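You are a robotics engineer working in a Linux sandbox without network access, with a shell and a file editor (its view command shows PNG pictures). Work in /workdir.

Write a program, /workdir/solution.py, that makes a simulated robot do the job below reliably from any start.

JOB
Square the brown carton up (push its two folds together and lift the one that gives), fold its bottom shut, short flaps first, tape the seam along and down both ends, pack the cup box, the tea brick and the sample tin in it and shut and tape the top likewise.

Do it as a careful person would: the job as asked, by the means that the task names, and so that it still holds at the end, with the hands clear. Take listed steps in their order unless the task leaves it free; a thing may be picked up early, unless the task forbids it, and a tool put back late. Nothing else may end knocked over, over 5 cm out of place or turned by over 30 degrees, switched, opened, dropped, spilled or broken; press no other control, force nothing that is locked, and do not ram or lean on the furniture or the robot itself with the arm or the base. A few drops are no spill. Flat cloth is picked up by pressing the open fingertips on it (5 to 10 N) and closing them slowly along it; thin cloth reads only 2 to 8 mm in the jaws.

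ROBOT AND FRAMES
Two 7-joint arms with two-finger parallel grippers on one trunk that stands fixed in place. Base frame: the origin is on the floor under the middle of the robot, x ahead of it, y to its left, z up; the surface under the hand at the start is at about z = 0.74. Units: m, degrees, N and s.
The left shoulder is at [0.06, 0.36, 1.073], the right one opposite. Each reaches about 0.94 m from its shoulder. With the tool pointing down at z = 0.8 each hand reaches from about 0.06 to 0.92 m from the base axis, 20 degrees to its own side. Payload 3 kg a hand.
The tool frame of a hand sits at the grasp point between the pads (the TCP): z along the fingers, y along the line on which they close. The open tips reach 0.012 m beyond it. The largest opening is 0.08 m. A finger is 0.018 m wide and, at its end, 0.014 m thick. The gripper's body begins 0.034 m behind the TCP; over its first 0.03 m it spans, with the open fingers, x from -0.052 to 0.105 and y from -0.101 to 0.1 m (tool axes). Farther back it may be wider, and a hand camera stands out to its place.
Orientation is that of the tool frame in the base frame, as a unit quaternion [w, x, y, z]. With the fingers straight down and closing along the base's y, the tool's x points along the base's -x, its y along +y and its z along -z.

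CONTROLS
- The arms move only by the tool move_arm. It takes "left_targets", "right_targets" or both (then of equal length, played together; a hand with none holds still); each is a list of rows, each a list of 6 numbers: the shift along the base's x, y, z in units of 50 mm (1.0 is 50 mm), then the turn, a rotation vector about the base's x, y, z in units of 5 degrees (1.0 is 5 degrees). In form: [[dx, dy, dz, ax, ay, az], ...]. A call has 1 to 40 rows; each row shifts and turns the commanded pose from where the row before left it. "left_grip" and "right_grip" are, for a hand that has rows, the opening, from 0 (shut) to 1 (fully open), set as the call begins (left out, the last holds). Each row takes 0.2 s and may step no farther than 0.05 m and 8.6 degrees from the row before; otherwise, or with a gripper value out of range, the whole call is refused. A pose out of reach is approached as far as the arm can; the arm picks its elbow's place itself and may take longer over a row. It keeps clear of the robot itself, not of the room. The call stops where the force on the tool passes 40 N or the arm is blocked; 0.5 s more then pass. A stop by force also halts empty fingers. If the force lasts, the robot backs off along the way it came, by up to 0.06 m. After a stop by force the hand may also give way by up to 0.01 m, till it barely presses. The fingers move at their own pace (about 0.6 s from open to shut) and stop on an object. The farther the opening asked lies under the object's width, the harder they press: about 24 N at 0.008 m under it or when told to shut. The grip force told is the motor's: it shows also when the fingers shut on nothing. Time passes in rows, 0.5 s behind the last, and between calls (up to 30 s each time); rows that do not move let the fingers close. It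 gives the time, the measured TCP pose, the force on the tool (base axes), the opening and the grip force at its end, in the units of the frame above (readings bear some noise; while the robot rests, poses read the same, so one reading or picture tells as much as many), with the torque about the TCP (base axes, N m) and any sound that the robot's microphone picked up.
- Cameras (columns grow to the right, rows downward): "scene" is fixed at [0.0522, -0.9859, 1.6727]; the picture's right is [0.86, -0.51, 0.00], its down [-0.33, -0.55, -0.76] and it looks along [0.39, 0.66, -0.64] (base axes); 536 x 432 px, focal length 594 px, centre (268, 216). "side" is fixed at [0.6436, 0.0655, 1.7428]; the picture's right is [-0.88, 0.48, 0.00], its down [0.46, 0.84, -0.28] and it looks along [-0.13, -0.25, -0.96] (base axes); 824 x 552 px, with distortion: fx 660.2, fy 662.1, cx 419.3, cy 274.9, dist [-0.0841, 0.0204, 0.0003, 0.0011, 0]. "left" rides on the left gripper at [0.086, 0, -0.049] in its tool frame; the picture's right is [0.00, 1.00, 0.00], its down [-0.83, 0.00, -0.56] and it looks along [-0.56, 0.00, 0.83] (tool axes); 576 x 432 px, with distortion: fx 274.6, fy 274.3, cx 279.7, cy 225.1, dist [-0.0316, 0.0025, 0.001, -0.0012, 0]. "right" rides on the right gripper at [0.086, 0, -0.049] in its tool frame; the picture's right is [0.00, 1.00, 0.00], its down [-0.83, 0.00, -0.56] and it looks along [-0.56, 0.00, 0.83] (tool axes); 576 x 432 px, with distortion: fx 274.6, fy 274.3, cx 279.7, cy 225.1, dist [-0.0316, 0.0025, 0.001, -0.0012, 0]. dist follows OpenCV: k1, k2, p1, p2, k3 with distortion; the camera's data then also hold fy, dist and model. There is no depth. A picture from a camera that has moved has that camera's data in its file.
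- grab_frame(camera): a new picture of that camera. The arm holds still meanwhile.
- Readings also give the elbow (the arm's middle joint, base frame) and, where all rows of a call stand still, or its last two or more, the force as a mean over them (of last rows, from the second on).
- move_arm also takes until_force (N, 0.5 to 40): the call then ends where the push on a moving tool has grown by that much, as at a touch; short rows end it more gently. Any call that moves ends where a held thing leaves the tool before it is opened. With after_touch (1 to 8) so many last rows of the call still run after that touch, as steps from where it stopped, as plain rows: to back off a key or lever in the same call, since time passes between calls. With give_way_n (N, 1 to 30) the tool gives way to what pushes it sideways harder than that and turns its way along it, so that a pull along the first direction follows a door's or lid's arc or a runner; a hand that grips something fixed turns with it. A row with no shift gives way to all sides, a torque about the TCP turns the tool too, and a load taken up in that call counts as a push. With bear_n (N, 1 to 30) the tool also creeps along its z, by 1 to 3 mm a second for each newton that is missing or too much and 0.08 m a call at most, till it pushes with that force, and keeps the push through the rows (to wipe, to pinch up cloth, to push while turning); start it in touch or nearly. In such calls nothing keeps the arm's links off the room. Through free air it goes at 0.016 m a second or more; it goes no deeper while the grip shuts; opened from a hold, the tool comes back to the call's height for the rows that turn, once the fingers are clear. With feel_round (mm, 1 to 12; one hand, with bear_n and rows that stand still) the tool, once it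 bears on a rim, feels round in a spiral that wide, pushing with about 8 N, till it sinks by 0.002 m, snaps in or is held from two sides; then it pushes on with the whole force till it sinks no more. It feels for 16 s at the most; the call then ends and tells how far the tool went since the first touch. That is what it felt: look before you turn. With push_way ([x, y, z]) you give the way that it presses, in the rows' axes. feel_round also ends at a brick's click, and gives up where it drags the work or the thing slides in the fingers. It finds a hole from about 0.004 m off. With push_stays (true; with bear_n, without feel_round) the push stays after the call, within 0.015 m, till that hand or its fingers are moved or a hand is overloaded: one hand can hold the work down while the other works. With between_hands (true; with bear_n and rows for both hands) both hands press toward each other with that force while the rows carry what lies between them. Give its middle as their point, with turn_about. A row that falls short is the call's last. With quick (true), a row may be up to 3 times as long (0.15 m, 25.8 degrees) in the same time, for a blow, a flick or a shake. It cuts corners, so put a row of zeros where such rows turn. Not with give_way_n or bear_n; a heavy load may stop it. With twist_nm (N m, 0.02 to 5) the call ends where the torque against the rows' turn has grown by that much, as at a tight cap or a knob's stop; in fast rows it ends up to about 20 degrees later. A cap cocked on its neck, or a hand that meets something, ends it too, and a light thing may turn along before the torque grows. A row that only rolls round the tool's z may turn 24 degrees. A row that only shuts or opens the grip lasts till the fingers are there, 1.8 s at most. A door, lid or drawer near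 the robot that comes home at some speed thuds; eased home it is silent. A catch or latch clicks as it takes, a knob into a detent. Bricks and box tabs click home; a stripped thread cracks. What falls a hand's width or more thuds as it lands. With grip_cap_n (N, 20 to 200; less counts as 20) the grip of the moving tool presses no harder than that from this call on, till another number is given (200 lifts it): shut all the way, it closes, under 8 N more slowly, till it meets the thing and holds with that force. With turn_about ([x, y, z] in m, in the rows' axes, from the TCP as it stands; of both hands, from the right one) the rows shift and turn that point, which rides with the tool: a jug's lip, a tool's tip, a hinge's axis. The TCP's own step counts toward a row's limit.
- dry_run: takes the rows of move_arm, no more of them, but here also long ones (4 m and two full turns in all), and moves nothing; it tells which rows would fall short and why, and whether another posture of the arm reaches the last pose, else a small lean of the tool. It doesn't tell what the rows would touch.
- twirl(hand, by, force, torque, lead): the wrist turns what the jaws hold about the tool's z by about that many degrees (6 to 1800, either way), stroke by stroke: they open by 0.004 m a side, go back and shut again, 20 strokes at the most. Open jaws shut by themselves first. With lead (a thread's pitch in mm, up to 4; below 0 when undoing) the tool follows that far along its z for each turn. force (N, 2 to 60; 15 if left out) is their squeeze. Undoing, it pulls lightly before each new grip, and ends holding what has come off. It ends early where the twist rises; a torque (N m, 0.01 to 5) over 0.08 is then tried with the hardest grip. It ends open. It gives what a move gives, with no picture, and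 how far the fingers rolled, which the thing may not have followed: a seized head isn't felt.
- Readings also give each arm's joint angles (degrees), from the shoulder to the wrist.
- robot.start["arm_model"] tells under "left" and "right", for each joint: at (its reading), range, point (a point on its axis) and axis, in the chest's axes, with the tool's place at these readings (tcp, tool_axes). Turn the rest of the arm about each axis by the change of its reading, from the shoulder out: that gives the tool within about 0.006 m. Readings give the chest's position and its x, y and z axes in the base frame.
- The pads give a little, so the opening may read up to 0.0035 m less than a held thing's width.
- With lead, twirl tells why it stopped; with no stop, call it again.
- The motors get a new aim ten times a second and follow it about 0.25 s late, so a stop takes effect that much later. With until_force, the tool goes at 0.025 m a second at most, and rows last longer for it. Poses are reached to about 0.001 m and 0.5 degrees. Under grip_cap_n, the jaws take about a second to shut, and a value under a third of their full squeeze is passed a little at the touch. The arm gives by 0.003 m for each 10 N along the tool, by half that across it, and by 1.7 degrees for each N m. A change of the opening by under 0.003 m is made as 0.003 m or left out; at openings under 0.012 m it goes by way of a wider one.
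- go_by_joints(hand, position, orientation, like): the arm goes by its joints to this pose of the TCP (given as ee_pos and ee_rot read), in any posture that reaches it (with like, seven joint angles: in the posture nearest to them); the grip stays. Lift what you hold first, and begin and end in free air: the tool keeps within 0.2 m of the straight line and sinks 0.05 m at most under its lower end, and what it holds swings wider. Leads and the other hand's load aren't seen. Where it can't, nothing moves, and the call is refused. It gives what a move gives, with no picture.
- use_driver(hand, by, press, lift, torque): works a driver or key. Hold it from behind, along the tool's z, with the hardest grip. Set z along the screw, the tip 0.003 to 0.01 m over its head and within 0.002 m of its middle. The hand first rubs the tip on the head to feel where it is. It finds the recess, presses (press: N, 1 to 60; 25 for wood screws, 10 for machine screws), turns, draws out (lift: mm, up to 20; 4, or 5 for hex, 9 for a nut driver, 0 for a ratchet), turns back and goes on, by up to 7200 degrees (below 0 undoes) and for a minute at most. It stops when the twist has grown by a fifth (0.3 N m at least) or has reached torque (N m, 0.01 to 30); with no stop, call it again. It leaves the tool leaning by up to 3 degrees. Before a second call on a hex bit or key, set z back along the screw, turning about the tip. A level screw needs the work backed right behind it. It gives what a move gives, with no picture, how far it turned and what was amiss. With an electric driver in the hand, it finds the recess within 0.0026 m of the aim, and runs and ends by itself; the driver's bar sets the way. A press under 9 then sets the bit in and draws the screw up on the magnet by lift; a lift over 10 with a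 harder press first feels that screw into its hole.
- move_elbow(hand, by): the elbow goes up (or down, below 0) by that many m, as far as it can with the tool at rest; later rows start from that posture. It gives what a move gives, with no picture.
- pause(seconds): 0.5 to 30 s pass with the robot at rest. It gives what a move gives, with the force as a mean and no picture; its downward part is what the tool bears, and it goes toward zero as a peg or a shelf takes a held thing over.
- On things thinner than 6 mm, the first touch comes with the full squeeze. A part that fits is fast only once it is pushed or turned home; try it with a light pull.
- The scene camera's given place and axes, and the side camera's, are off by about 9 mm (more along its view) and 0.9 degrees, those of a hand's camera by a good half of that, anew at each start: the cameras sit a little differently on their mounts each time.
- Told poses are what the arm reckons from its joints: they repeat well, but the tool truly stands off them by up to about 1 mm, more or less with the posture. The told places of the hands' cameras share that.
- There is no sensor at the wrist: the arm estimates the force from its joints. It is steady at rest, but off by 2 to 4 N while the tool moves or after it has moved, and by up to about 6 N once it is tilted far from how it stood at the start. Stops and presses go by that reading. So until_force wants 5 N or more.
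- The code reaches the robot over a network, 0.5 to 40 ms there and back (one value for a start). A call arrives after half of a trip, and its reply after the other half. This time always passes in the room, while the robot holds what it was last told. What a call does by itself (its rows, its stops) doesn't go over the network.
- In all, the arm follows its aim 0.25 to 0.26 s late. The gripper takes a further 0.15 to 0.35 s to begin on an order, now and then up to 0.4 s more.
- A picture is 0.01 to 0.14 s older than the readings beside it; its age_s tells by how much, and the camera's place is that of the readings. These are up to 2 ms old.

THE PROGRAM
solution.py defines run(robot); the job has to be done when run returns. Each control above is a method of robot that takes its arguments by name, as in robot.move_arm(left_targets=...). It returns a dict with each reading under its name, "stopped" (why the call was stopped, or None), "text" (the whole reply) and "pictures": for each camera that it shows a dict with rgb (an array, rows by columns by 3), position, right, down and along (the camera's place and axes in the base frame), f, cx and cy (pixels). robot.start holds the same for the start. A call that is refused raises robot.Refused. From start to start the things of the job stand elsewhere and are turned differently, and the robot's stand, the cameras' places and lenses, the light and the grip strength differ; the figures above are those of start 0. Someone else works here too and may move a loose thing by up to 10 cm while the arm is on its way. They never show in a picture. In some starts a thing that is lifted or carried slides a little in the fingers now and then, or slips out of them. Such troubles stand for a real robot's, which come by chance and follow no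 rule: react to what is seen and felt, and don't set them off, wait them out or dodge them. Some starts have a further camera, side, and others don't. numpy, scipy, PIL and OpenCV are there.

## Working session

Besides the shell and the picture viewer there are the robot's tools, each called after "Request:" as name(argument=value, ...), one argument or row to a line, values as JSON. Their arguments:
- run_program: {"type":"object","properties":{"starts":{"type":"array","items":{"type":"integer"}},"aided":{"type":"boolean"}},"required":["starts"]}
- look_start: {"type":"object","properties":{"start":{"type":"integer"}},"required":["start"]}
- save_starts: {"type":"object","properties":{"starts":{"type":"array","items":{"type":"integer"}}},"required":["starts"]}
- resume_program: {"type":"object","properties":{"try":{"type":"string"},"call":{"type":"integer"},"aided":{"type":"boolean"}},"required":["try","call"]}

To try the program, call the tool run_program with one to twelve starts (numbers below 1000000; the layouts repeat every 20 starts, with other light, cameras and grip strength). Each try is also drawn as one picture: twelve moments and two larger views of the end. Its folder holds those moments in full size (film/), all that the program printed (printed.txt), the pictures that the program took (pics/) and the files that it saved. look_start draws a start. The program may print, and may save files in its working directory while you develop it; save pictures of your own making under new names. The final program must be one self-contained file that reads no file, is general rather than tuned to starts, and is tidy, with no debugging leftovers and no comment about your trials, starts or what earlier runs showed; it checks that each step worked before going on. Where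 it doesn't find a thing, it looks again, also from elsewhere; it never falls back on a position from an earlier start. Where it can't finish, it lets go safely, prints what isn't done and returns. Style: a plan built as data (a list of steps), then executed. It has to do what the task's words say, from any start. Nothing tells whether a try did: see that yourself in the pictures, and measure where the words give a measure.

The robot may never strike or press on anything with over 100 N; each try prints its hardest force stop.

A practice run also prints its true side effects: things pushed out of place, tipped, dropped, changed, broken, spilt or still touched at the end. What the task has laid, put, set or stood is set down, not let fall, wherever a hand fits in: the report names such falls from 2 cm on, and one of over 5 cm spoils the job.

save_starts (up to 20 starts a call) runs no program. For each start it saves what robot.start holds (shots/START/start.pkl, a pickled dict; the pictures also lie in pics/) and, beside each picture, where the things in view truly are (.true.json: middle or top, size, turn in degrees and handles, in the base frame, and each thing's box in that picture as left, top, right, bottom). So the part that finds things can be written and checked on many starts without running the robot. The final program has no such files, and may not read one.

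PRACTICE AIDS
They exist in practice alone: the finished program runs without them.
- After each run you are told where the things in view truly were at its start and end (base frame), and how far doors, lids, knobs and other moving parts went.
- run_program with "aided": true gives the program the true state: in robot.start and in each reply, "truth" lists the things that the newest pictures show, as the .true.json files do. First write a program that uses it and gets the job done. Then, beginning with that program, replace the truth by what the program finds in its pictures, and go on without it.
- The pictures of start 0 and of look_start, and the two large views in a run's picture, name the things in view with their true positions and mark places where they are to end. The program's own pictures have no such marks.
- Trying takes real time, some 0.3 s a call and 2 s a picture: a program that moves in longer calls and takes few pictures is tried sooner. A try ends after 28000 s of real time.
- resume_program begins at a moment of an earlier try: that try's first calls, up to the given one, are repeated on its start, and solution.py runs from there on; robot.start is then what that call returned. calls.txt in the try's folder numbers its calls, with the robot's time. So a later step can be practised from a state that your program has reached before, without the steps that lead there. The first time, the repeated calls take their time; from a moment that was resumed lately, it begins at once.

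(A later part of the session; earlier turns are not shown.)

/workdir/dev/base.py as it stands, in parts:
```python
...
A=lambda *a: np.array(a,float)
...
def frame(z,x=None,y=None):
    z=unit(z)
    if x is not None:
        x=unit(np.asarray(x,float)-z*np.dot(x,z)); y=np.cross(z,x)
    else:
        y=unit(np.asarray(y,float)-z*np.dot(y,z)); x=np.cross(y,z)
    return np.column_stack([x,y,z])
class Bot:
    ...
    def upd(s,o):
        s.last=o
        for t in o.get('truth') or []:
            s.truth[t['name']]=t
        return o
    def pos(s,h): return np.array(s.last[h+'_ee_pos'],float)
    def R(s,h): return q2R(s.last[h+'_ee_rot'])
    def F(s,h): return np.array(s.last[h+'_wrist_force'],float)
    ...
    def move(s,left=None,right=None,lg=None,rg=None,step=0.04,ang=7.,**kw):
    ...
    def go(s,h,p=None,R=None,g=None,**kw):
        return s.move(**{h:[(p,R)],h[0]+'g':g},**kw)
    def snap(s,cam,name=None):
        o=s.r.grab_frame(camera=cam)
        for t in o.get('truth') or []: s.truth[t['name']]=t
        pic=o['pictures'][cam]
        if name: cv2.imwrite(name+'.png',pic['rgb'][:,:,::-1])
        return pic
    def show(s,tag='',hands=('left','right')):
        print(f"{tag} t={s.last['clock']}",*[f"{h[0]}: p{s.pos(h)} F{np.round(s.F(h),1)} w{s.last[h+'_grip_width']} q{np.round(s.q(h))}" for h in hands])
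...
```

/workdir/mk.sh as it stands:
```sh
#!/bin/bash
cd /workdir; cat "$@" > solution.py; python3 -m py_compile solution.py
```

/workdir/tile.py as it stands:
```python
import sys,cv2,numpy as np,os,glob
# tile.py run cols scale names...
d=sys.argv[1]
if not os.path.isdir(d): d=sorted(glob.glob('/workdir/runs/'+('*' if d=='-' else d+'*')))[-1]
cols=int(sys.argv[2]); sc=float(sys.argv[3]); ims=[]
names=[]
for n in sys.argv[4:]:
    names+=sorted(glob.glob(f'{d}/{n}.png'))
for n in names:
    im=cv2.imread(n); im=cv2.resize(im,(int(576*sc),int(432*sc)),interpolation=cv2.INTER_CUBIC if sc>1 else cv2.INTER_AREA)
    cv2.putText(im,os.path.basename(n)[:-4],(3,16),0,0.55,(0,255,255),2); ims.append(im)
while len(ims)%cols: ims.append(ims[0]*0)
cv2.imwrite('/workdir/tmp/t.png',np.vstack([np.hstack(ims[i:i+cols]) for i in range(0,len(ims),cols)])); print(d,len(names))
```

View /workdir/tmp/a.png

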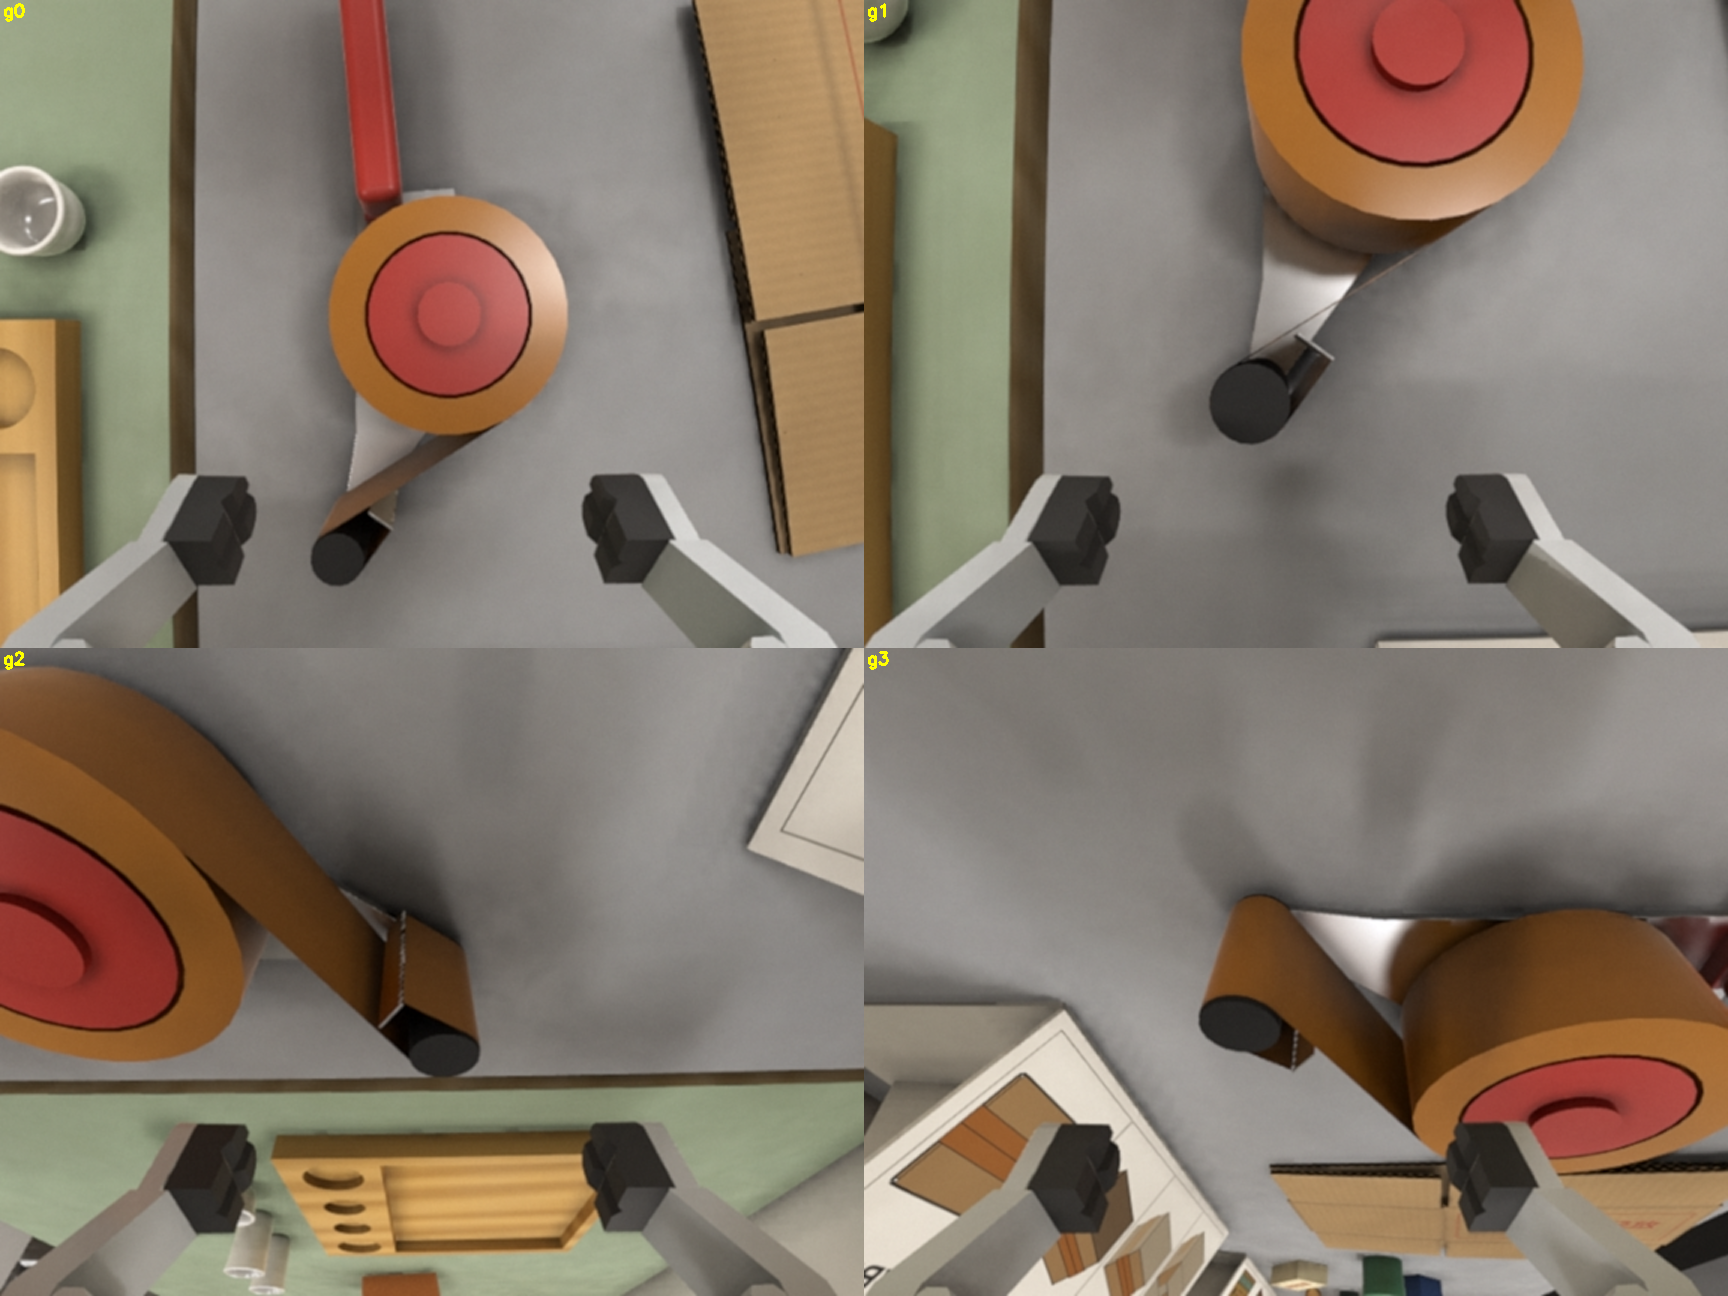

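View /workdir/tmp/t.png

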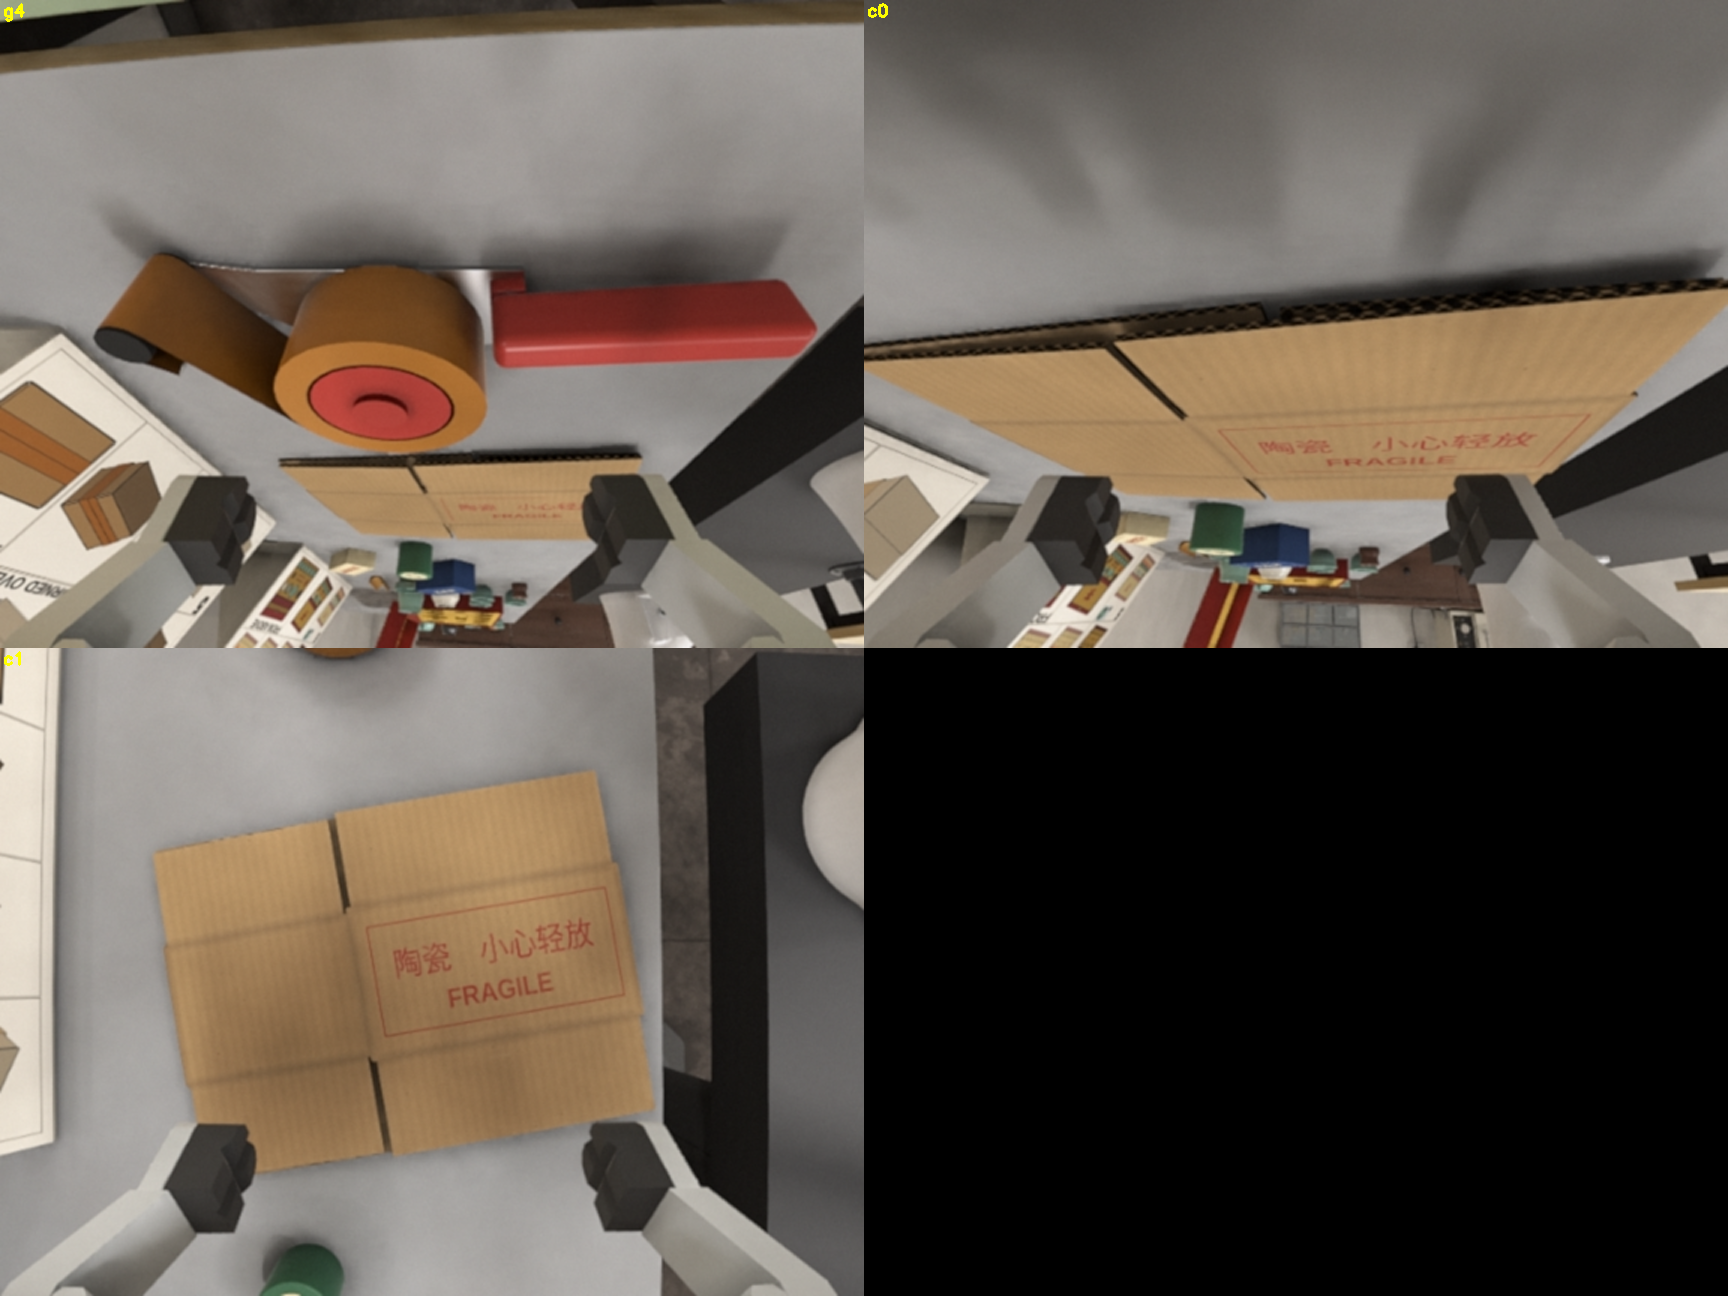

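```bash
cd /workdir; cat >> dev/base.py <<'E'
def ang(b,o=None):
    T={t['name']:t for t in (o or b.last).get('truth') or []}
    s=' '.join(''.join(w[0] for w in k.split()[2:])+'=%.0f'%t['now'] for k,t in sorted(T.items()) if 'now' in t and 'carton' in k)
    c=T.get('brown carton')
    if c: s+=f" | c{c['centre']} yaw{c['yaw']} tilt{c['tilt']}"
    for k,t in T.items():
        if 'tape' in k: s+=' | '+str({a:v for a,v in t.items() if a not in('box',)})
    return s
E
cat > dev/e3.py <<'E'
def run(robot):
    b=Bot(robot)
    c=b.truth['brown carton']; C=A(*c['centre']); yw=np.radians(c['yaw']); u=A(np.cos(yw),np.sin(yw),0); z=A(0,0,1); v=np.cross(z,u)
    T=0.74; C[2]=T
    P=lambda a,h,s=0: C+u*a+z*h+v*s
    RL=frame(-z*np.cos(.3)+u*np.sin(.3),x=-u); RR=frame(-z,x=u)
    b.move(left=[(P(-0.125,0.12),RL)],right=[(P(0.265,0.12),RR)],lg=0.6,rg=0.6); b.show()
    b.snap('side','s0'); b.snap('right','r0');print(ang(b))
    b.go('left',P(-0.120,0.016)); b.go('right',P(0.258,0.0145)); b.show()
    b.snap('right','r1');b.snap('left','l1')
    o=b.go('right',P(0.235,0.0145),until_force=6); b.show(); print(ang(b))
    a0=np.dot(b.pos('right')-C,u); print(a0)
    piv=a0-0.009-0.14
    for th in [5,10,20,30,45,60,75,90]:
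        t=np.radians(th)
        o=b.go('right',P(piv+0.14*np.cos(t)+0.009-0.001,0.0145+0.14*np.sin(t)-0.008*min(1,th/30)),step=0.01); b.show(str(th)); print(ang(b))
        if th in(10,30,60,90): b.snap('scene','q%d'%th)
        if o['stopped']: break
    b.go('right',b.pos('right')+u*0.08);print(ang(b))
    for i in range(3):
        b.upd(robot.pause(seconds=3)); print(ang(b))
    b.snap('scene','q99')
E
./mk.sh dev/base.py dev/e3.py
```

```text
(no output)
```

Request:
run_program(
  starts=[15],
  aided=true,
)

```text
start 15: the program ran to its end; ended at 26 s after 22 calls; force stops 1, the hardest at 45 N; side effects: none; picture: runs/004_start15/film.png
truly, at the start (base frame, m): brown carton middle [0.5, 0.002, 0.742], turned -93.0 degrees; cup box middle [0.567, 0.316, 0.762], turned -6.0 degrees; brown carton inside top [0.451, 0.004, 0.813], turned -93.0 degrees; tea brick middle [0.655, 0.188, 0.753], turned 141.0 degrees; sample tin middle [0.442, 0.283, 0.762], turned 162.0 degrees; small caddy middle [0.523, 0.415, 0.765], turned 90.0 degrees; clay lid rest middle [0.37, 0.425, 0.753], turned 90.0 degrees; celadon cup middle [0.445, 0.47, 0.755], turned 90.0 degrees; celadon strainer middle [0.605, 0.445, 0.752], turned 90.0 degrees; brown carton back bottom flap middle [0.401, -0.133, 0.751], turned to 0.0 degrees (shut 90.0, open 0.0); caddy stopper middle [0.523, 0.49, 0.751], turned 90.0 degrees; brown carton front bottom flap middle [0.409, 0.007, 0.742], turned to 0.0 degrees (shut 90.0, open 0.0); brown carton left bottom flap middle [0.415, 0.037, 0.748], turned to 0.0 degrees (shut 90.0, open 0.0); brown carton back wall middle [0.492, -0.138, 0.751], turned to 178.0 degrees (shut 90.0, open 0.0); brown carton right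 bottom flap middle [0.403, -0.163, 0.744], turned to -0.0 degrees (shut 90.0, open 0.0); brown carton left wall middle [0.502, 0.032, 0.748], turned to 2.0 degrees (shut 90.0, open 0.0)
truly, at the end (base frame, m): brown carton middle [0.504, 0.058, 0.742], turned -93.0 degrees; cup box middle [0.567, 0.316, 0.762], turned -6.0 degrees; tea brick middle [0.655, 0.188, 0.753], turned 141.0 degrees; sample tin middle [0.442, 0.283, 0.762], turned 162.0 degrees; brown carton left wall middle [0.506, 0.088, 0.748], turned to 2.0 degrees (shut 90.0, open 0.0); brown carton left top flap middle [0.593, 0.083, 0.748], turned to 0.1 degrees (shut 90.0, open 0.0); brown carton left bottom flap middle [0.419, 0.092, 0.748], turned to 0.1 degrees (shut 90.0, open 0.0); brown carton front top flap middle [0.596, 0.053, 0.742], turned to 0.0 degrees (shut 90.0, open 0.0); brown carton front bottom flap middle [0.413, 0.063, 0.742], turned to -0.0 degrees (shut 90.0, open 0.0); red tape gun middle [0.572, -0.358, 0.769], turned -1.0 degrees; brown carton right wall middle [0.496, -0.112, 0.744], turned to 2.0 degrees (shut 90.0, open 0.0); brown carton right bottom flap middle [0.408, -0.107, 0.744], turned to 0.1 degrees (shut 90.0, open 0.0); brown carton right top flap middle [0.583, -0.116, 0.744], turned to 0.2 degrees (shut 90.0, open 0.0); brown carton back wall middle [0.497, -0.082, 0.751], turned to 178.0 degrees (shut 90.0, open 0.0); brown carton back bottom flap middle [0.406, -0.077, 0.75], turned to 0.3 degrees (shut 90.0, open 0.0); brown carton back top flap middle [0.588, -0.087, 0.75], turned to 0.3 degrees (shut 90.0, open 0.0)
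truly, parts that move: brown carton back bottom flap turns from 90 (shut) to 0 (open) degrees: 0 at the start, 0 to 0.3 on the way, 0.3 at the end; brown carton front bottom flap turns from 90 (shut) to 0 (open) degrees: 0 at the start, 0 to 0 on the way, -0 at the end; brown carton left bottom flap turns from 90 (shut) to 0 (open) degrees: 0 at the start, 0 to 0.1 on the way, 0.1 at the end; brown carton back wall turns from 90 (shut) to 0 (open) degrees: 178 at the start, 178 to 178 on the way, 178 at the end; brown carton right bottom flap turns from 90 (shut) to 0 (open) degrees: -0 at the start, -0 to 0.1 on the way, 0.1 at the end; brown carton left wall turns from 90 (shut) to 0 (open) degrees: 2 at the start, 2 to 2 on the way, 2 at the end; brown carton right wall turns from 90 (shut) to 0 (open) degrees: 2 at the start, 2 to 2 on the way, 2 at the end; brown carton left top flap turns from 90 (shut) to 0 (open) degrees: 0 at the start, 0 to 0.1 on the way, 0.1 at the end
 yaw-93.0 tilt10 | {'name': 'red tape gun', 'centre': [0.572, -0.358, 0.769], 'size': [0.307, 0.125, 0.058], 'yaw': -1.0, 'tilt': 0, 'foot_top_z': [0.74, 0.798], 'handles': [[0.479, -0.375, 0.769]]}
45 t=13.1 l: p[0.5087 0.1288 0.7629] F[-0.6 16.7 13.3] w0.048 q[  12.   30.   16.  135.   39.   13. -106.] r: p[ 0.4891 -0.1971  0.8451] F[ -2.4 -28.1   6.4] w0.048 q[ 35.  11. -13. 145.   5.  25. -69.]
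bbf=0 btf=0 bw=178 fbf=0 ftf=0 lbf=0 ltf=0 lw=2 rbf=-0 rtf=-0 rw=2 | c[0.503, 0.041, 0.768] yaw-93.0 tilt15 | {'name': 'red tape gun', 'centre': [0.572, -0.358, 0.769], 'size': [0.307, 0.125, 0.058], 'yaw': -1.0, 'tilt': 0, 'foot_top_z': [0.74, 0.798], 'handles': [[0.479, -0.375, 0.769]]}
  STOP stopped in row 4 (right hand): the force on the tool passed its limit at 45 N (the readings are from after the stop); the commanded pose is now the measured one
60 t=14.3 l: p[0.5096 0.1322 0.7633] F[-0.8 -0.1  0.1] w0.048 q[  11.   29.   16.  135.   39.   14. -106.] r: p[ 0.492  -0.1831  0.8574] F[-0.8  0.1 -1. ] w0.048 q[ 36.  10. -13. 144.   3.  27. -66.]
bbf=0 btf=0 bw=178 fbf=-0 ftf=0 lbf=0 ltf=0 lw=2 rbf=0 rtf=0 rw=2 | c[0.504, 0.058, 0.742] yaw-93.0 tilt0 | {'name': 'red tape gun', 'centre': [0.572, -0.358, 0.769], 'size': [0.307, 0.125, 0.058], 'yaw': -1.0, 'tilt': 0, 'foot_top_z': [0.74, 0.798], 'handles': [[0.479, -0.375, 0.769]]}
bbf=0 btf=0 bw=178 fbf=-0 ftf=0 lbf=0 ltf=0 lw=2 rbf=0 rtf=0 rw=2 | c[0.504, 0.058, 0.742] yaw-93.0 tilt0 | {'name': 'red tape gun', 'centre': [0.572, -0.358, 0.769], 'size': [0.307, 0.125, 0.058], 'yaw': -1.0, 'tilt': 0, 'foot_top_z': [0.74, 0.798], 'handles': [[0.479, -0.375, 0.769]]}
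bbf=0 btf=0 bw=178 fbf=-0 ftf=0 lbf=0 ltf=0 lw=2 rbf=0 rtf=0 rw=2 | c[0.504, 0.058, 0.742] yaw-93.0 tilt0 | {'name': 'red tape gun', 'centre': [0.572, -0.358, 0.769], 'size': [0.307, 0.125, 0.058], 'yaw': -1.0, 'tilt': 0, 'foot_top_z': [0.74, 0.798], 'handles': [[0.479, -0.375, 0.769]]}
bbf=0 btf=0 bw=178 fbf=-0 ftf=0 lbf=0 ltf=0 lw=2 rbf=0 rtf=0 rw=2 | c[0.504, 0.058, 0.742] yaw-93.0 tilt0 | {'name': 'red tape gun', 'centre': [0.572, -0.358, 0.769], 'size': [0.307, 0.125, 0.058], 'yaw': -1.0, 'tilt': 0, 'foot_top_z': [0.74, 0.798], 'handles': [[0.479, -0.375, 0.769]]}
bbf=0 btf=0 bw=178 fbf=-0 ftf=0 lbf=0 ltf=0 lw=2 rbf=0 rtf=0 rw=2 | c[0.504, 0.058, 0.742] yaw-93.0 tilt0 | {'name': 'red tape gun', 'centre': [0.572, -0.358, 0.769], 'size': [0.307, 0.125, 0.058], 'yaw': -1.0, 'tilt': 0, 'foot_top_z': [0.74, 0.798], 'handles': [[0.479, -0.375, 0.769]]}
```

```bash
cd /workdir; python3 tile.py - 3 1 r1 l1 'q*' s0; cat $(ls -d runs/* | tail -1)/printed.txt | cut -c1-250 | head -30
```

```text
/workdir/runs/004_start15 7
 t=3.5 l: p[0.5063 0.1271 0.8602] F[-1.3 -0.2 -0.6] w0.048 q[ 15.  13.  11. 139.  34.  25. -98.] r: p[ 0.486  -0.2628  0.86  ] F[-0.7  0.9 -0.9] w0.048 q[ 27.   6. -14. 150.   2.  25. -76.]
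bbf=0 btf=0 bw=178 fbf=0 lbf=0 ltf=0 lw=2 rbf=-0 rtf=-0 rw=2 | c[0.5, 0.002, 0.742] yaw-93.0 tilt0 | {'name': 'red tape gun', 'centre': [0.572, -0.358, 0.769], 'size': [0.307, 0.125, 0.058], 'yaw': -1.0, 'tilt': 0, 'foot_top_z': [0.74, 0.798], 'handl
 t=6.0 l: p[0.5063 0.1218 0.7564] F[-0.9 -0.5 -0.8] w0.048 q[  12.   31.   16.  134.   40.   12. -106.] r: p[ 0.4868 -0.2556  0.7539] F[ 0.  -1.5  0.7] w0.048 q[ 23.  25.  -6. 146.  16.  10. -85.]
 t=7.6 l: p[0.5063 0.1221 0.7571] F[-1.2  1.2  1.1] w0.048 q[  12.   30.   16.  134.   40.   12. -106.] r: p[ 0.4877 -0.234   0.7555] F[-0.2 -4.3  2.5] w0.048 q[ 26.  25.  -7. 144.  15.  11. -82.]
bbf=0 btf=0 bw=178 fbf=0 ftf=0 lbf=0 ltf=0 lw=2 rbf=-0 rtf=-0 rw=2 | c[0.501, 0.014, 0.742] yaw-93.0 tilt0
0.23632030246386765
5 t=8.4 l: p[0.5064 0.1224 0.7574] F[-1.6  2.4  2.1] w0.048 q[  12.   30.   16.  134.   40.   12. -106.] r: p[ 0.4869 -0.2326  0.7651] F[ 0.1 -4.3 -1. ] w0.048 q[ 27.  23.  -8. 145.  14.  12. -81.]
bbf=0 btf=0 bw=178 fbf=0 ftf=0 lbf=0 ltf=0 lw=2 rbf=-0 rtf=-0 rw=2 | c[0.501, 0.016, 0.745] yaw-93.0 tilt2
10 t=9.3 l: p[0.5065 0.1226 0.7576] F[-1.3  3.   2.1] w0.048 q[  12.   30.   16.  134.   40.   12. -106.] r: p[ 0.4879 -0.231   0.7754] F[-0.1 -4.8 -1.4] w0.048 q[ 28.  22.  -9. 145.  14.  14. -80.]
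bbf=0 btf=0 bw=178 fbf=0 ftf=0 lbf=0 ltf=0 lw=2 rbf=-0 rtf=-0 rw=2 | c[0.501, 0.017, 0.748] yaw-93.0 tilt3
20 t=10.5 l: p[0.5069 0.1234 0.7584] F[-1.3  4.1  3.3] w0.048 q[  12.   30.   16.  134.   40.   12. -106.] r: p[ 0.4887 -0.226   0.7978] F[-0.5 -7.4 -0.3] w0.048 q[ 30.  18. -11. 146.  11.  17. -78.]
bbf=0 btf=0 bw=178 fbf=0 ftf=0 lbf=0 ltf=0 lw=2 rbf=-0 rtf=-0 rw=2 | c[0.501, 0.02, 0.754] yaw-93.0 tilt7 | {'name': 'red tape gun', 'centre': [0.572, -0.358, 0.769], 'size': [0.307, 0.125, 0.058], 'yaw': -1.0, 'tilt': 0, 'foot_top_z': [0.74, 0.798],
30 t=11.7 l: p[0.5076 0.1251 0.7602] F[-1.9  7.7  6.8] w0.048 q[  12.   30.   16.  135.   39.   12. -106.] r: p[ 0.489  -0.2161  0.8169] F[ -0.5 -14.4   1.6] w0.048 q[ 32.  15. -12. 146.   9.  20. -74.]
bbf=0 btf=0 bw=178 fbf=0 ftf=0 lbf=0 ltf=0 lw=2 rbf=-0 rtf=-0 rw=2 | c[0.502, 0.028, 0.76] yaw-93.0 tilt10 | {'name': 'red tape gun', 'centre': [0.572, -0.358, 0.769], 'size': [0.307, 0.125, 0.058], 'yaw': -1.0, 'tilt': 0, 'foot_top_z': [0.74, 0.798]
45 t=13.1 l: p[0.5087 0.1288 0.7629] F[-0.6 16.7 13.3] w0.048 q[  12.   30.   16.  135.   39.   13. -106.] r: p[ 0.4891 -0.1971  0.8451] F[ -2.4 -28.1   6.4] w0.048 q[ 35.  11. -13. 145.   5.  25. -69.]
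bbf=0 btf=0 bw=178 fbf=0 ftf=0 lbf=0 ltf=0 lw=2 rbf=-0 rtf=-0 rw=2 | c[0.503, 0.041, 0.768] yaw-93.0 tilt15 | {'name': 'red tape gun', 'centre': [0.572, -0.358, 0.769], 'size': [0.307, 0.125, 0.058], 'yaw': -1.0, 'tilt': 0, 'foot_top_z': [0.74, 0.798
  STOP stopped in row 4 (right hand): the force on the tool passed its limit at 45 N (the readings are from after the stop); the commanded pose is now the measured one
60 t=14.3 l: p[0.5096 0.1322 0.7633] F[-0.8 -0.1  0.1] w0.048 q[  11.   29.   16.  135.   39.   14. -106.] r: p[ 0.492  -0.1831  0.8574] F[-0.8  0.1 -1. ] w0.048 q[ 36.  10. -13. 144.   3.  27. -66.]
bbf=0 btf=0 bw=178 fbf=-0 ftf=0 lbf=0 ltf=0 lw=2 rbf=0 rtf=0 rw=2 | c[0.504, 0.058, 0.742] yaw-93.0 tilt0 | {'name': 'red tape gun', 'centre': [0.572, -0.358, 0.769], 'size': [0.307, 0.125, 0.058], 'yaw': -1.0, 'tilt': 0, 'foot_top_z': [0.74, 0.798],
bbf=0 btf=0 bw=178 fbf=-0 ftf=0 lbf=0 ltf=0 lw=2 rbf=0 rtf=0 rw=2 | c[0.504, 0.058, 0.742] yaw-93.0 tilt0 | {'name': 'red tape gun', 'centre': [0.572, -0.358, 0.769], 'size': [0.307, 0.125, 0.058], 'yaw': -1.0, 'tilt': 0, 'foot_top_z': [0.74, 0.798],
bbf=0 btf=0 bw=178 fbf=-0 ftf=0 lbf=0 ltf=0 lw=2 rbf=0 rtf=0 rw=2 | c[0.504, 0.058, 0.742] yaw-93.0 tilt0 | {'name': 'red tape gun', 'centre': [0.572, -0.358, 0.769], 'size': [0.307, 0.125, 0.058], 'yaw': -1.0, 'tilt': 0, 'foot_top_z': [0.74, 0.798],
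bbf=0 btf=0 bw=178 fbf=-0 ftf=0 lbf=0 ltf=0 lw=2 rbf=0 rtf=0 rw=2 | c[0.504, 0.058, 0.742] yaw-93.0 tilt0 | {'name': 'red tape gun', 'centre': [0.572, -0.358, 0.769], 'size': [0.307, 0.125, 0.058], 'yaw': -1.0, 'tilt': 0, 'foot_top_z': [0.74, 0.798],
bbf=0 btf=0 bw=178 fbf=-0 ftf=0 lbf=0 ltf=0 lw=2 rbf=0 rtf=0 rw=2 | c[0.504, 0.058, 0.742] yaw-93.0 tilt0 | {'name': 'red tape gun', 'centre': [0.572, -0.358, 0.769], 'size': [0.307, 0.125, 0.058], 'yaw': -1.0, 'tilt': 0, 'foot_top_z': [0.74, 0.798],
```

View /workdir/tmp/t.png

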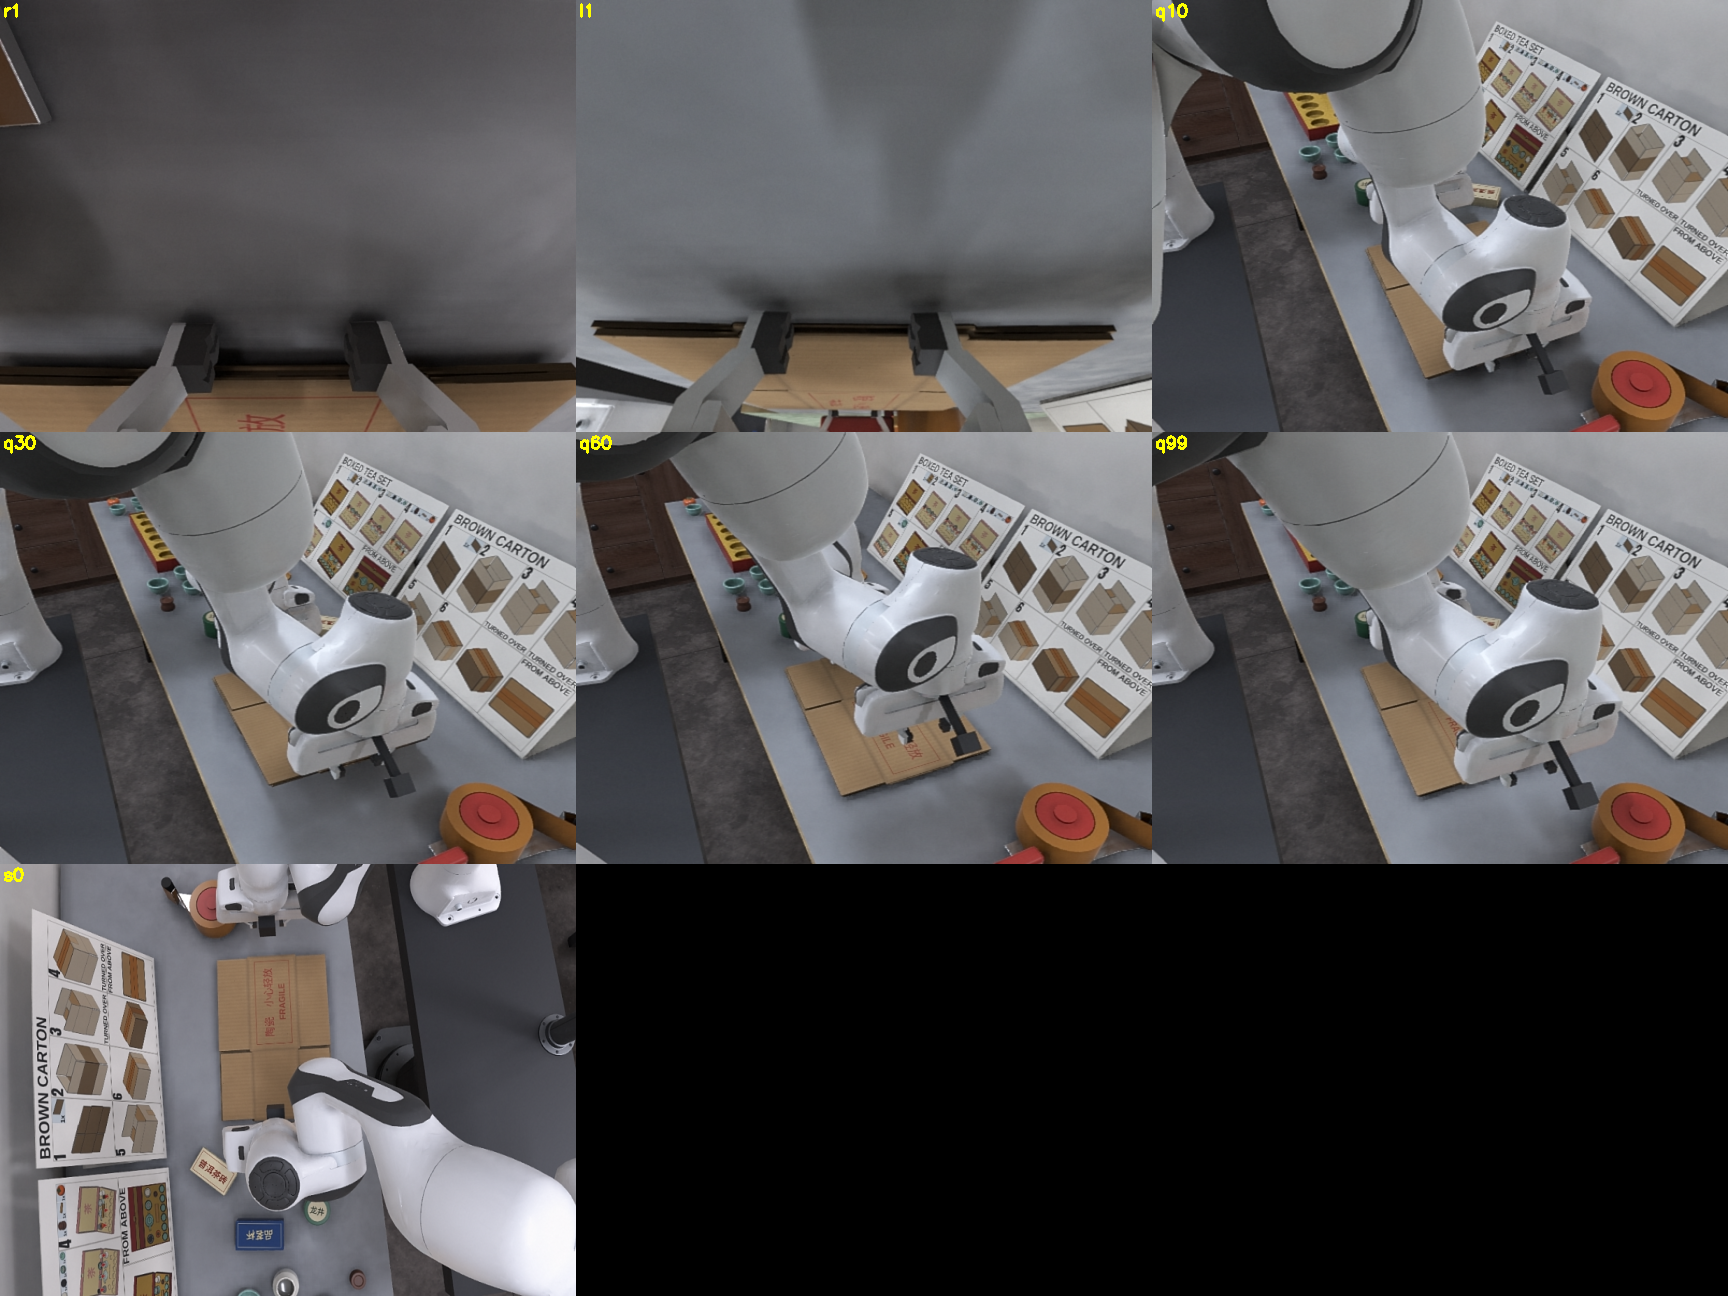

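```bash
cd /workdir; python3 - <<'E'
s=open('dev/base.py').read()
i=s.index('def ang(b')
s=s[:i]+'''def ang(b,o=None,gun=False):
    T={t['name']:t for t in (o or b.last).get('truth') or []}
    s=' '.join(''.join(w[0] for w in k.split()[2:])+'=%g'%t['now'] for k,t in sorted(T.items()) if 'now' in t and 'carton' in k and (abs(t['now'])>0.9) and 'back wall' not in k and 'left wall' not in k)
    c=T.get('brown carton')
    if c: s+=f" | c{c['centre']} y{c['yaw']} t{c['tilt']}"
    for k,t in T.items():
        if 'tape' in k and 'gun' not in k: s+=' | '+str({a:v for a,v in t.items() if a not in('box',)})
        if 'gun' in k and gun: s+=f" | g{t['centre']} y{t['yaw']} t{t['tilt']}"
    return s
'''
open('dev/base.py','w').write(s)
E
cat > dev/e3.py <<'E'
def run(robot):
    b=Bot(robot)
    c=b.truth['brown carton']; C=A(*c['centre']); yw=np.radians(c['yaw']); u=A(np.cos(yw),np.sin(yw),0); z=A(0,0,1); v=np.cross(z,u)
    T=0.74; C[2]=T
    P=lambda a,h,s=0: C+u*a+z*h+v*s
    def pr(t):
        print(t,*[f"{h[0]} u{np.dot(b.pos(h)-C,u):.4f} z{b.pos(h)[2]-T:.4f} Fu{np.dot(b.F(h),u):.0f} Fz{b.F(h)[2]:.0f}" for h in('left','right')],ang(b))
    RL=frame(-z,x=-u); RR=frame(-z,x=u)
    b.move(left=[(P(-0.118,0.12),RL)],right=[(P(0.265,0.12),RR)],lg=0.6,rg=0.6)
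    b.snap('side')
    b.go('left',P(-0.114,0.02)); b.go('right',P(0.258,0.02))
    b.go('left',P(-0.114,0.0),until_force=6); pr('touch')
    b.go('right',P(0.258,0.015))
    o=b.go('right',P(0.22,0.015),until_force=8); pr('8')
    def step(du,dz):
        o=b.upd(robot.move_arm(right_targets=[list((u*du+z*dz)/0.05)+[0,0,0]])); pr('%.1f %.1f'%(du*1e3,dz*1e3)); return o
    for i in range(8):
        step(-0.001,0)
        if abs(np.dot(b.F('right'),u))>28: break
    for i in range(10):
        if step(-0.0001*i,0.002)['stopped']: break
    b.snap('right','r1');b.snap('left','l1')
E
./mk.sh dev/base.py dev/e3.py
```

```text
(no output)
```

Request:
run_program(
  starts=[15],
  aided=true,
)

```text
start 15: the program ran to its end; ended at 23 s after 27 calls; force stops 0; side effects: carton is still touched; carton right is still touched; carton left is still touched; picture: runs/005_start15/film.png
truly, at the start (base frame, m): brown carton middle [0.5, 0.002, 0.742], turned -93.0 degrees; cup box middle [0.567, 0.316, 0.762], turned -6.0 degrees; brown carton inside top [0.451, 0.004, 0.813], turned -93.0 degrees; tea brick middle [0.655, 0.188, 0.753], turned 141.0 degrees; sample tin middle [0.442, 0.283, 0.762], turned 162.0 degrees; small caddy middle [0.523, 0.415, 0.765], turned 90.0 degrees; clay lid rest middle [0.37, 0.425, 0.753], turned 90.0 degrees; celadon cup middle [0.445, 0.47, 0.755], turned 90.0 degrees; celadon strainer middle [0.605, 0.445, 0.752], turned 90.0 degrees; brown carton back bottom flap middle [0.401, -0.133, 0.751], turned to 0.0 degrees (shut 90.0, open 0.0); caddy stopper middle [0.523, 0.49, 0.751], turned 90.0 degrees; brown carton front bottom flap middle [0.409, 0.007, 0.742], turned to 0.0 degrees (shut 90.0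, open 0.0); brown carton left bottom flap middle [0.415, 0.037, 0.748], turned to 0.0 degrees (shut 90.0, open 0.0); brown carton back wall middle [0.492, -0.138, 0.751], turned to 178.0 degrees (shut 90.0, open 0.0); brown carton right bottom flap middle [0.403, -0.163, 0.744], turned to -0.0 degrees (shut 90.0, open 0.0); brown carton left wall middle [0.502, 0.032, 0.748], turned to 2.0 degrees (shut 90.0, open 0.0)
truly, at the end (base frame, m): brown carton middle [0.5, 0.015, 0.747], turned -93.0 degrees; cup box middle [0.567, 0.316, 0.762], turned -6.0 degrees; brown carton inside top [0.451, 0.022, 0.819], turned -93.0 degrees; tea brick middle [0.655, 0.188, 0.753], turned 141.0 degrees; sample tin middle [0.442, 0.283, 0.762], turned 162.0 degrees; brown carton left wall middle [0.502, 0.045, 0.752], turned to 2.0 degrees (shut 90.0, open 0.0); brown carton right wall middle [0.491, -0.154, 0.76], turned to 2.0 degrees (shut 90.0, open 0.0); brown carton back wall middle [0.493, -0.124, 0.764], turned to 178.0 degrees (shut 90.0, open 0.0); brown carton left top flap middle [0.589, 0.041, 0.752], turned to 0.0 degrees (shut 90.0, open 0.0); brown carton right top flap middle [0.578, -0.159, 0.76], turned to -0.0 degrees (shut 90.0, open 0.0); brown carton left bottom flap middle [0.414, 0.05, 0.752], turned to 0.0 degrees (shut 90.0, open 0.0); brown carton right bottom flap middle [0.404, -0.15, 0.76], turned to -0.0 degrees (shut 90.0, open 0.0); brown carton front top flap middle [0.591, 0.01, 0.747], turned to 0.0 degrees (shut 90.0, open 0.0); brown carton back top flap middle [0.584, -0.129, 0.764], turned to 0.0 degrees (shut 90.0, open 0.0); brown carton front bottom flap middle [0.409, 0.02, 0.748], turned to 0.0 degrees (shut 90.0, open 0.0); brown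 carton back bottom flap middle [0.401, -0.119, 0.764], turned to 0.0 degrees (shut 90.0, open 0.0)
truly, parts that move: brown carton back bottom flap turns from 90 (shut) to 0 (open) degrees: 0 at the start, 0 to 0 on the way, 0 at the end; brown carton front bottom flap turns from 90 (shut) to 0 (open) degrees: 0 at the start, 0 to 0 on the way, 0 at the end; brown carton left bottom flap turns from 90 (shut) to 0 (open) degrees: 0 at the start, 0 to 0 on the way, 0 at the end; brown carton back wall turns from 90 (shut) to 0 (open) degrees: 178 at the start, 178 to 178 on the way, 178 at the end; brown carton right bottom flap turns from 90 (shut) to 0 (open) degrees: -0 at the start, -0 to -0 on the way, -0 at the end; brown carton left wall turns from 90 (shut) to 0 (open) degrees: 2 at the start, 2 to 2 on the way, 2 at the end; brown carton right wall turns from 90 (shut) to 0 (open) degrees: 2 at the start, 2 to 2 on the way, 2 at the end; brown carton left top flap turns from 90 (shut) to 0 (open) degrees: 0 at the start, 0 to 0 on the way, 0 at the end
  STOP stopped in row 1 (left hand): the force on the tool changed by as much as was asked; the commanded pose now lies on the row's line, as far along as the tool got
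touch l u-0.1146 z0.0125 Fu1 Fz1 r u0.2582 z0.0195 Fu1 Fz1 rw=2 | c[0.5, 0.002, 0.742] y-93.0 t0
  STOP stopped in row 1 (right hand): the force on the tool changed by as much as was asked; the commanded pose now lies on the row's line, as far along as the tool got
8 l u-0.1165 z0.0125 Fu1 Fz-1 r u0.2413 z0.0151 Fu-0 Fz-0 rw=2 | c[0.5, 0.01, 0.742] y-93.0 t0
-1.0 0.0 l u-0.1168 z0.0125 Fu0 Fz-0 r u0.2409 z0.0151 Fu1 Fz0 rw=2 | c[0.5, 0.01, 0.742] y-93.0 t0
-1.0 0.0 l u-0.1171 z0.0124 Fu-1 Fz-0 r u0.2405 z0.0149 Fu3 Fz0 rw=2 | c[0.5, 0.01, 0.742] y-93.0 t0
-1.0 0.0 l u-0.1176 z0.0124 Fu-2 Fz0 r u0.2399 z0.0150 Fu4 Fz0 rw=2 | c[0.5, 0.011, 0.742] y-93.0 t0
-1.0 0.0 l u-0.1182 z0.0126 Fu-3 Fz0 r u0.2394 z0.0150 Fu5 Fz0 rw=2 | c[0.5, 0.011, 0.742] y-93.0 t0
-1.0 0.0 l u-0.1186 z0.0122 Fu-5 Fz0 r u0.2388 z0.0148 Fu8 Fz1 rw=2 | c[0.5, 0.012, 0.742] y-93.0 t0
-1.0 0.0 l u-0.1190 z0.0122 Fu-6 Fz0 r u0.2384 z0.0148 Fu8 Fz1 rw=2 | c[0.5, 0.012, 0.742] y-93.0 t0
-1.0 0.0 l u-0.1197 z0.0126 Fu-8 Fz1 r u0.2380 z0.0150 Fu10 Fz1 rw=2 | c[0.5, 0.013, 0.742] y-93.0 t0
-1.0 0.0 l u-0.1199 z0.0125 Fu-8 Fz0 r u0.2378 z0.0150 Fu11 Fz1 rw=2 | c[0.5, 0.013, 0.742] y-93.0 t0
-0.0 2.0 l u-0.1202 z0.0125 Fu-9 Fz1 r u0.2372 z0.0162 Fu11 Fz-1 rw=2 | c[0.5, 0.014, 0.742] y-93.0 t0
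-0.1 2.0 l u-0.1202 z0.0125 Fu-9 Fz1 r u0.2370 z0.0189 Fu12 Fz-1 rw=2 | c[0.5, 0.014, 0.743] y-93.0 t1
-0.2 2.0 l u-0.1203 z0.0124 Fu-9 Fz1 r u0.2369 z0.0202 Fu12 Fz-1 rw=2 | c[0.5, 0.014, 0.743] y-93.0 t1
-0.3 2.0 l u-0.1205 z0.0124 Fu-10 Fz2 r u0.2367 z0.0224 Fu12 Fz-1 rw=2 | c[0.5, 0.014, 0.744] y-93.0 t1
-0.4 2.0 l u-0.1205 z0.0124 Fu-10 Fz2 r u0.2368 z0.0246 Fu12 Fz-1 rw=2 | c[0.5, 0.014, 0.745] y-93.0 t2
-0.5 2.0 l u-0.1207 z0.0124 Fu-10 Fz2 r u0.2362 z0.0261 Fu15 Fz-2 rw=2 | c[0.5, 0.014, 0.745] y-93.0 t2
-0.6 2.0 l u-0.1212 z0.0123 Fu-11 Fz1 r u0.2359 z0.0285 Fu15 Fz-1 rw=2 | c[0.5, 0.014, 0.746] y-93.0 t2
-0.7 2.0 l u-0.1215 z0.0123 Fu-11 Fz2 r u0.2356 z0.0308 Fu15 Fz-1 rw=2 | c[0.5, 0.015, 0.746] y-93.0 t3
-0.8 2.0 l u-0.1217 z0.0123 Fu-12 Fz1 r u0.2353 z0.0326 Fu14 Fz-1 rw=2 | c[0.5, 0.015, 0.747] y-93.0 t3
-0.9 2.0 l u-0.1217 z0.0123 Fu-13 Fz2 r u0.2350 z0.0346 Fu16 Fz-0 rw=2 | c[0.5, 0.015, 0.747] y-93.0 t3
```

```bash
cd /workdir; cat > dev/e3.py <<'E'
def run(robot):
    b=Bot(robot)
    c=b.truth['brown carton']; C=A(*c['centre']); yw=np.radians(c['yaw']); u=A(np.cos(yw),np.sin(yw),0); z=A(0,0,1); v=np.cross(z,u)
    T=0.74; C[2]=T
    P=lambda a,h,s=0: C+u*a+z*h+v*s
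    def pr(t):
        print(t,*[f"{h[0]} u{np.dot(b.pos(h)-C,u):.4f} z{b.pos(h)[2]-T:.4f} Fu{np.dot(b.F(h),u):.0f} Fz{b.F(h)[2]:.0f} a{np.degrees(np.dot(b.R(h)[:,2],u)):.1f}" for h in('left','right')],ang(b))
    RL=frame(-z,x=-u); RR=frame(-z,x=u)
    b.move(left=[(P(-0.118,0.12),RL)],right=[(P(0.265,0.12),RR)],lg=0.6,rg=0.6)
    b.snap('side')
    b.go('left',P(-0.110,0.02)); b.go('right',P(0.258,0.02))
    b.go('left',P(-0.110,0.0),until_force=6); pr('touch')
    b.go('right',P(0.258,0.015))
    o=b.go('right',P(0.22,0.015),until_force=8); pr('8')
    def step(du,dz,dl=0):
        o=b.upd(robot.move_arm(right_targets=[list((u*du+z*dz)/0.05)+[0,0,0]],left_targets=[list((u*dl)/0.05)+[0,0,0]])); pr('%.1f %.1f'%(du*1e3,dz*1e3)); return o
    for i in range(12):
        step(-0.002,0,0.002)
        if abs(np.dot(b.F('right'),u))>32: break
    for i in range(10):
        if step(-0.0001*i,0.003)['stopped']: break
    b.snap('right','r1');b.snap('left','l1')
E
./mk.sh dev/base.py dev/e3.py
```

```text
(no output)
```

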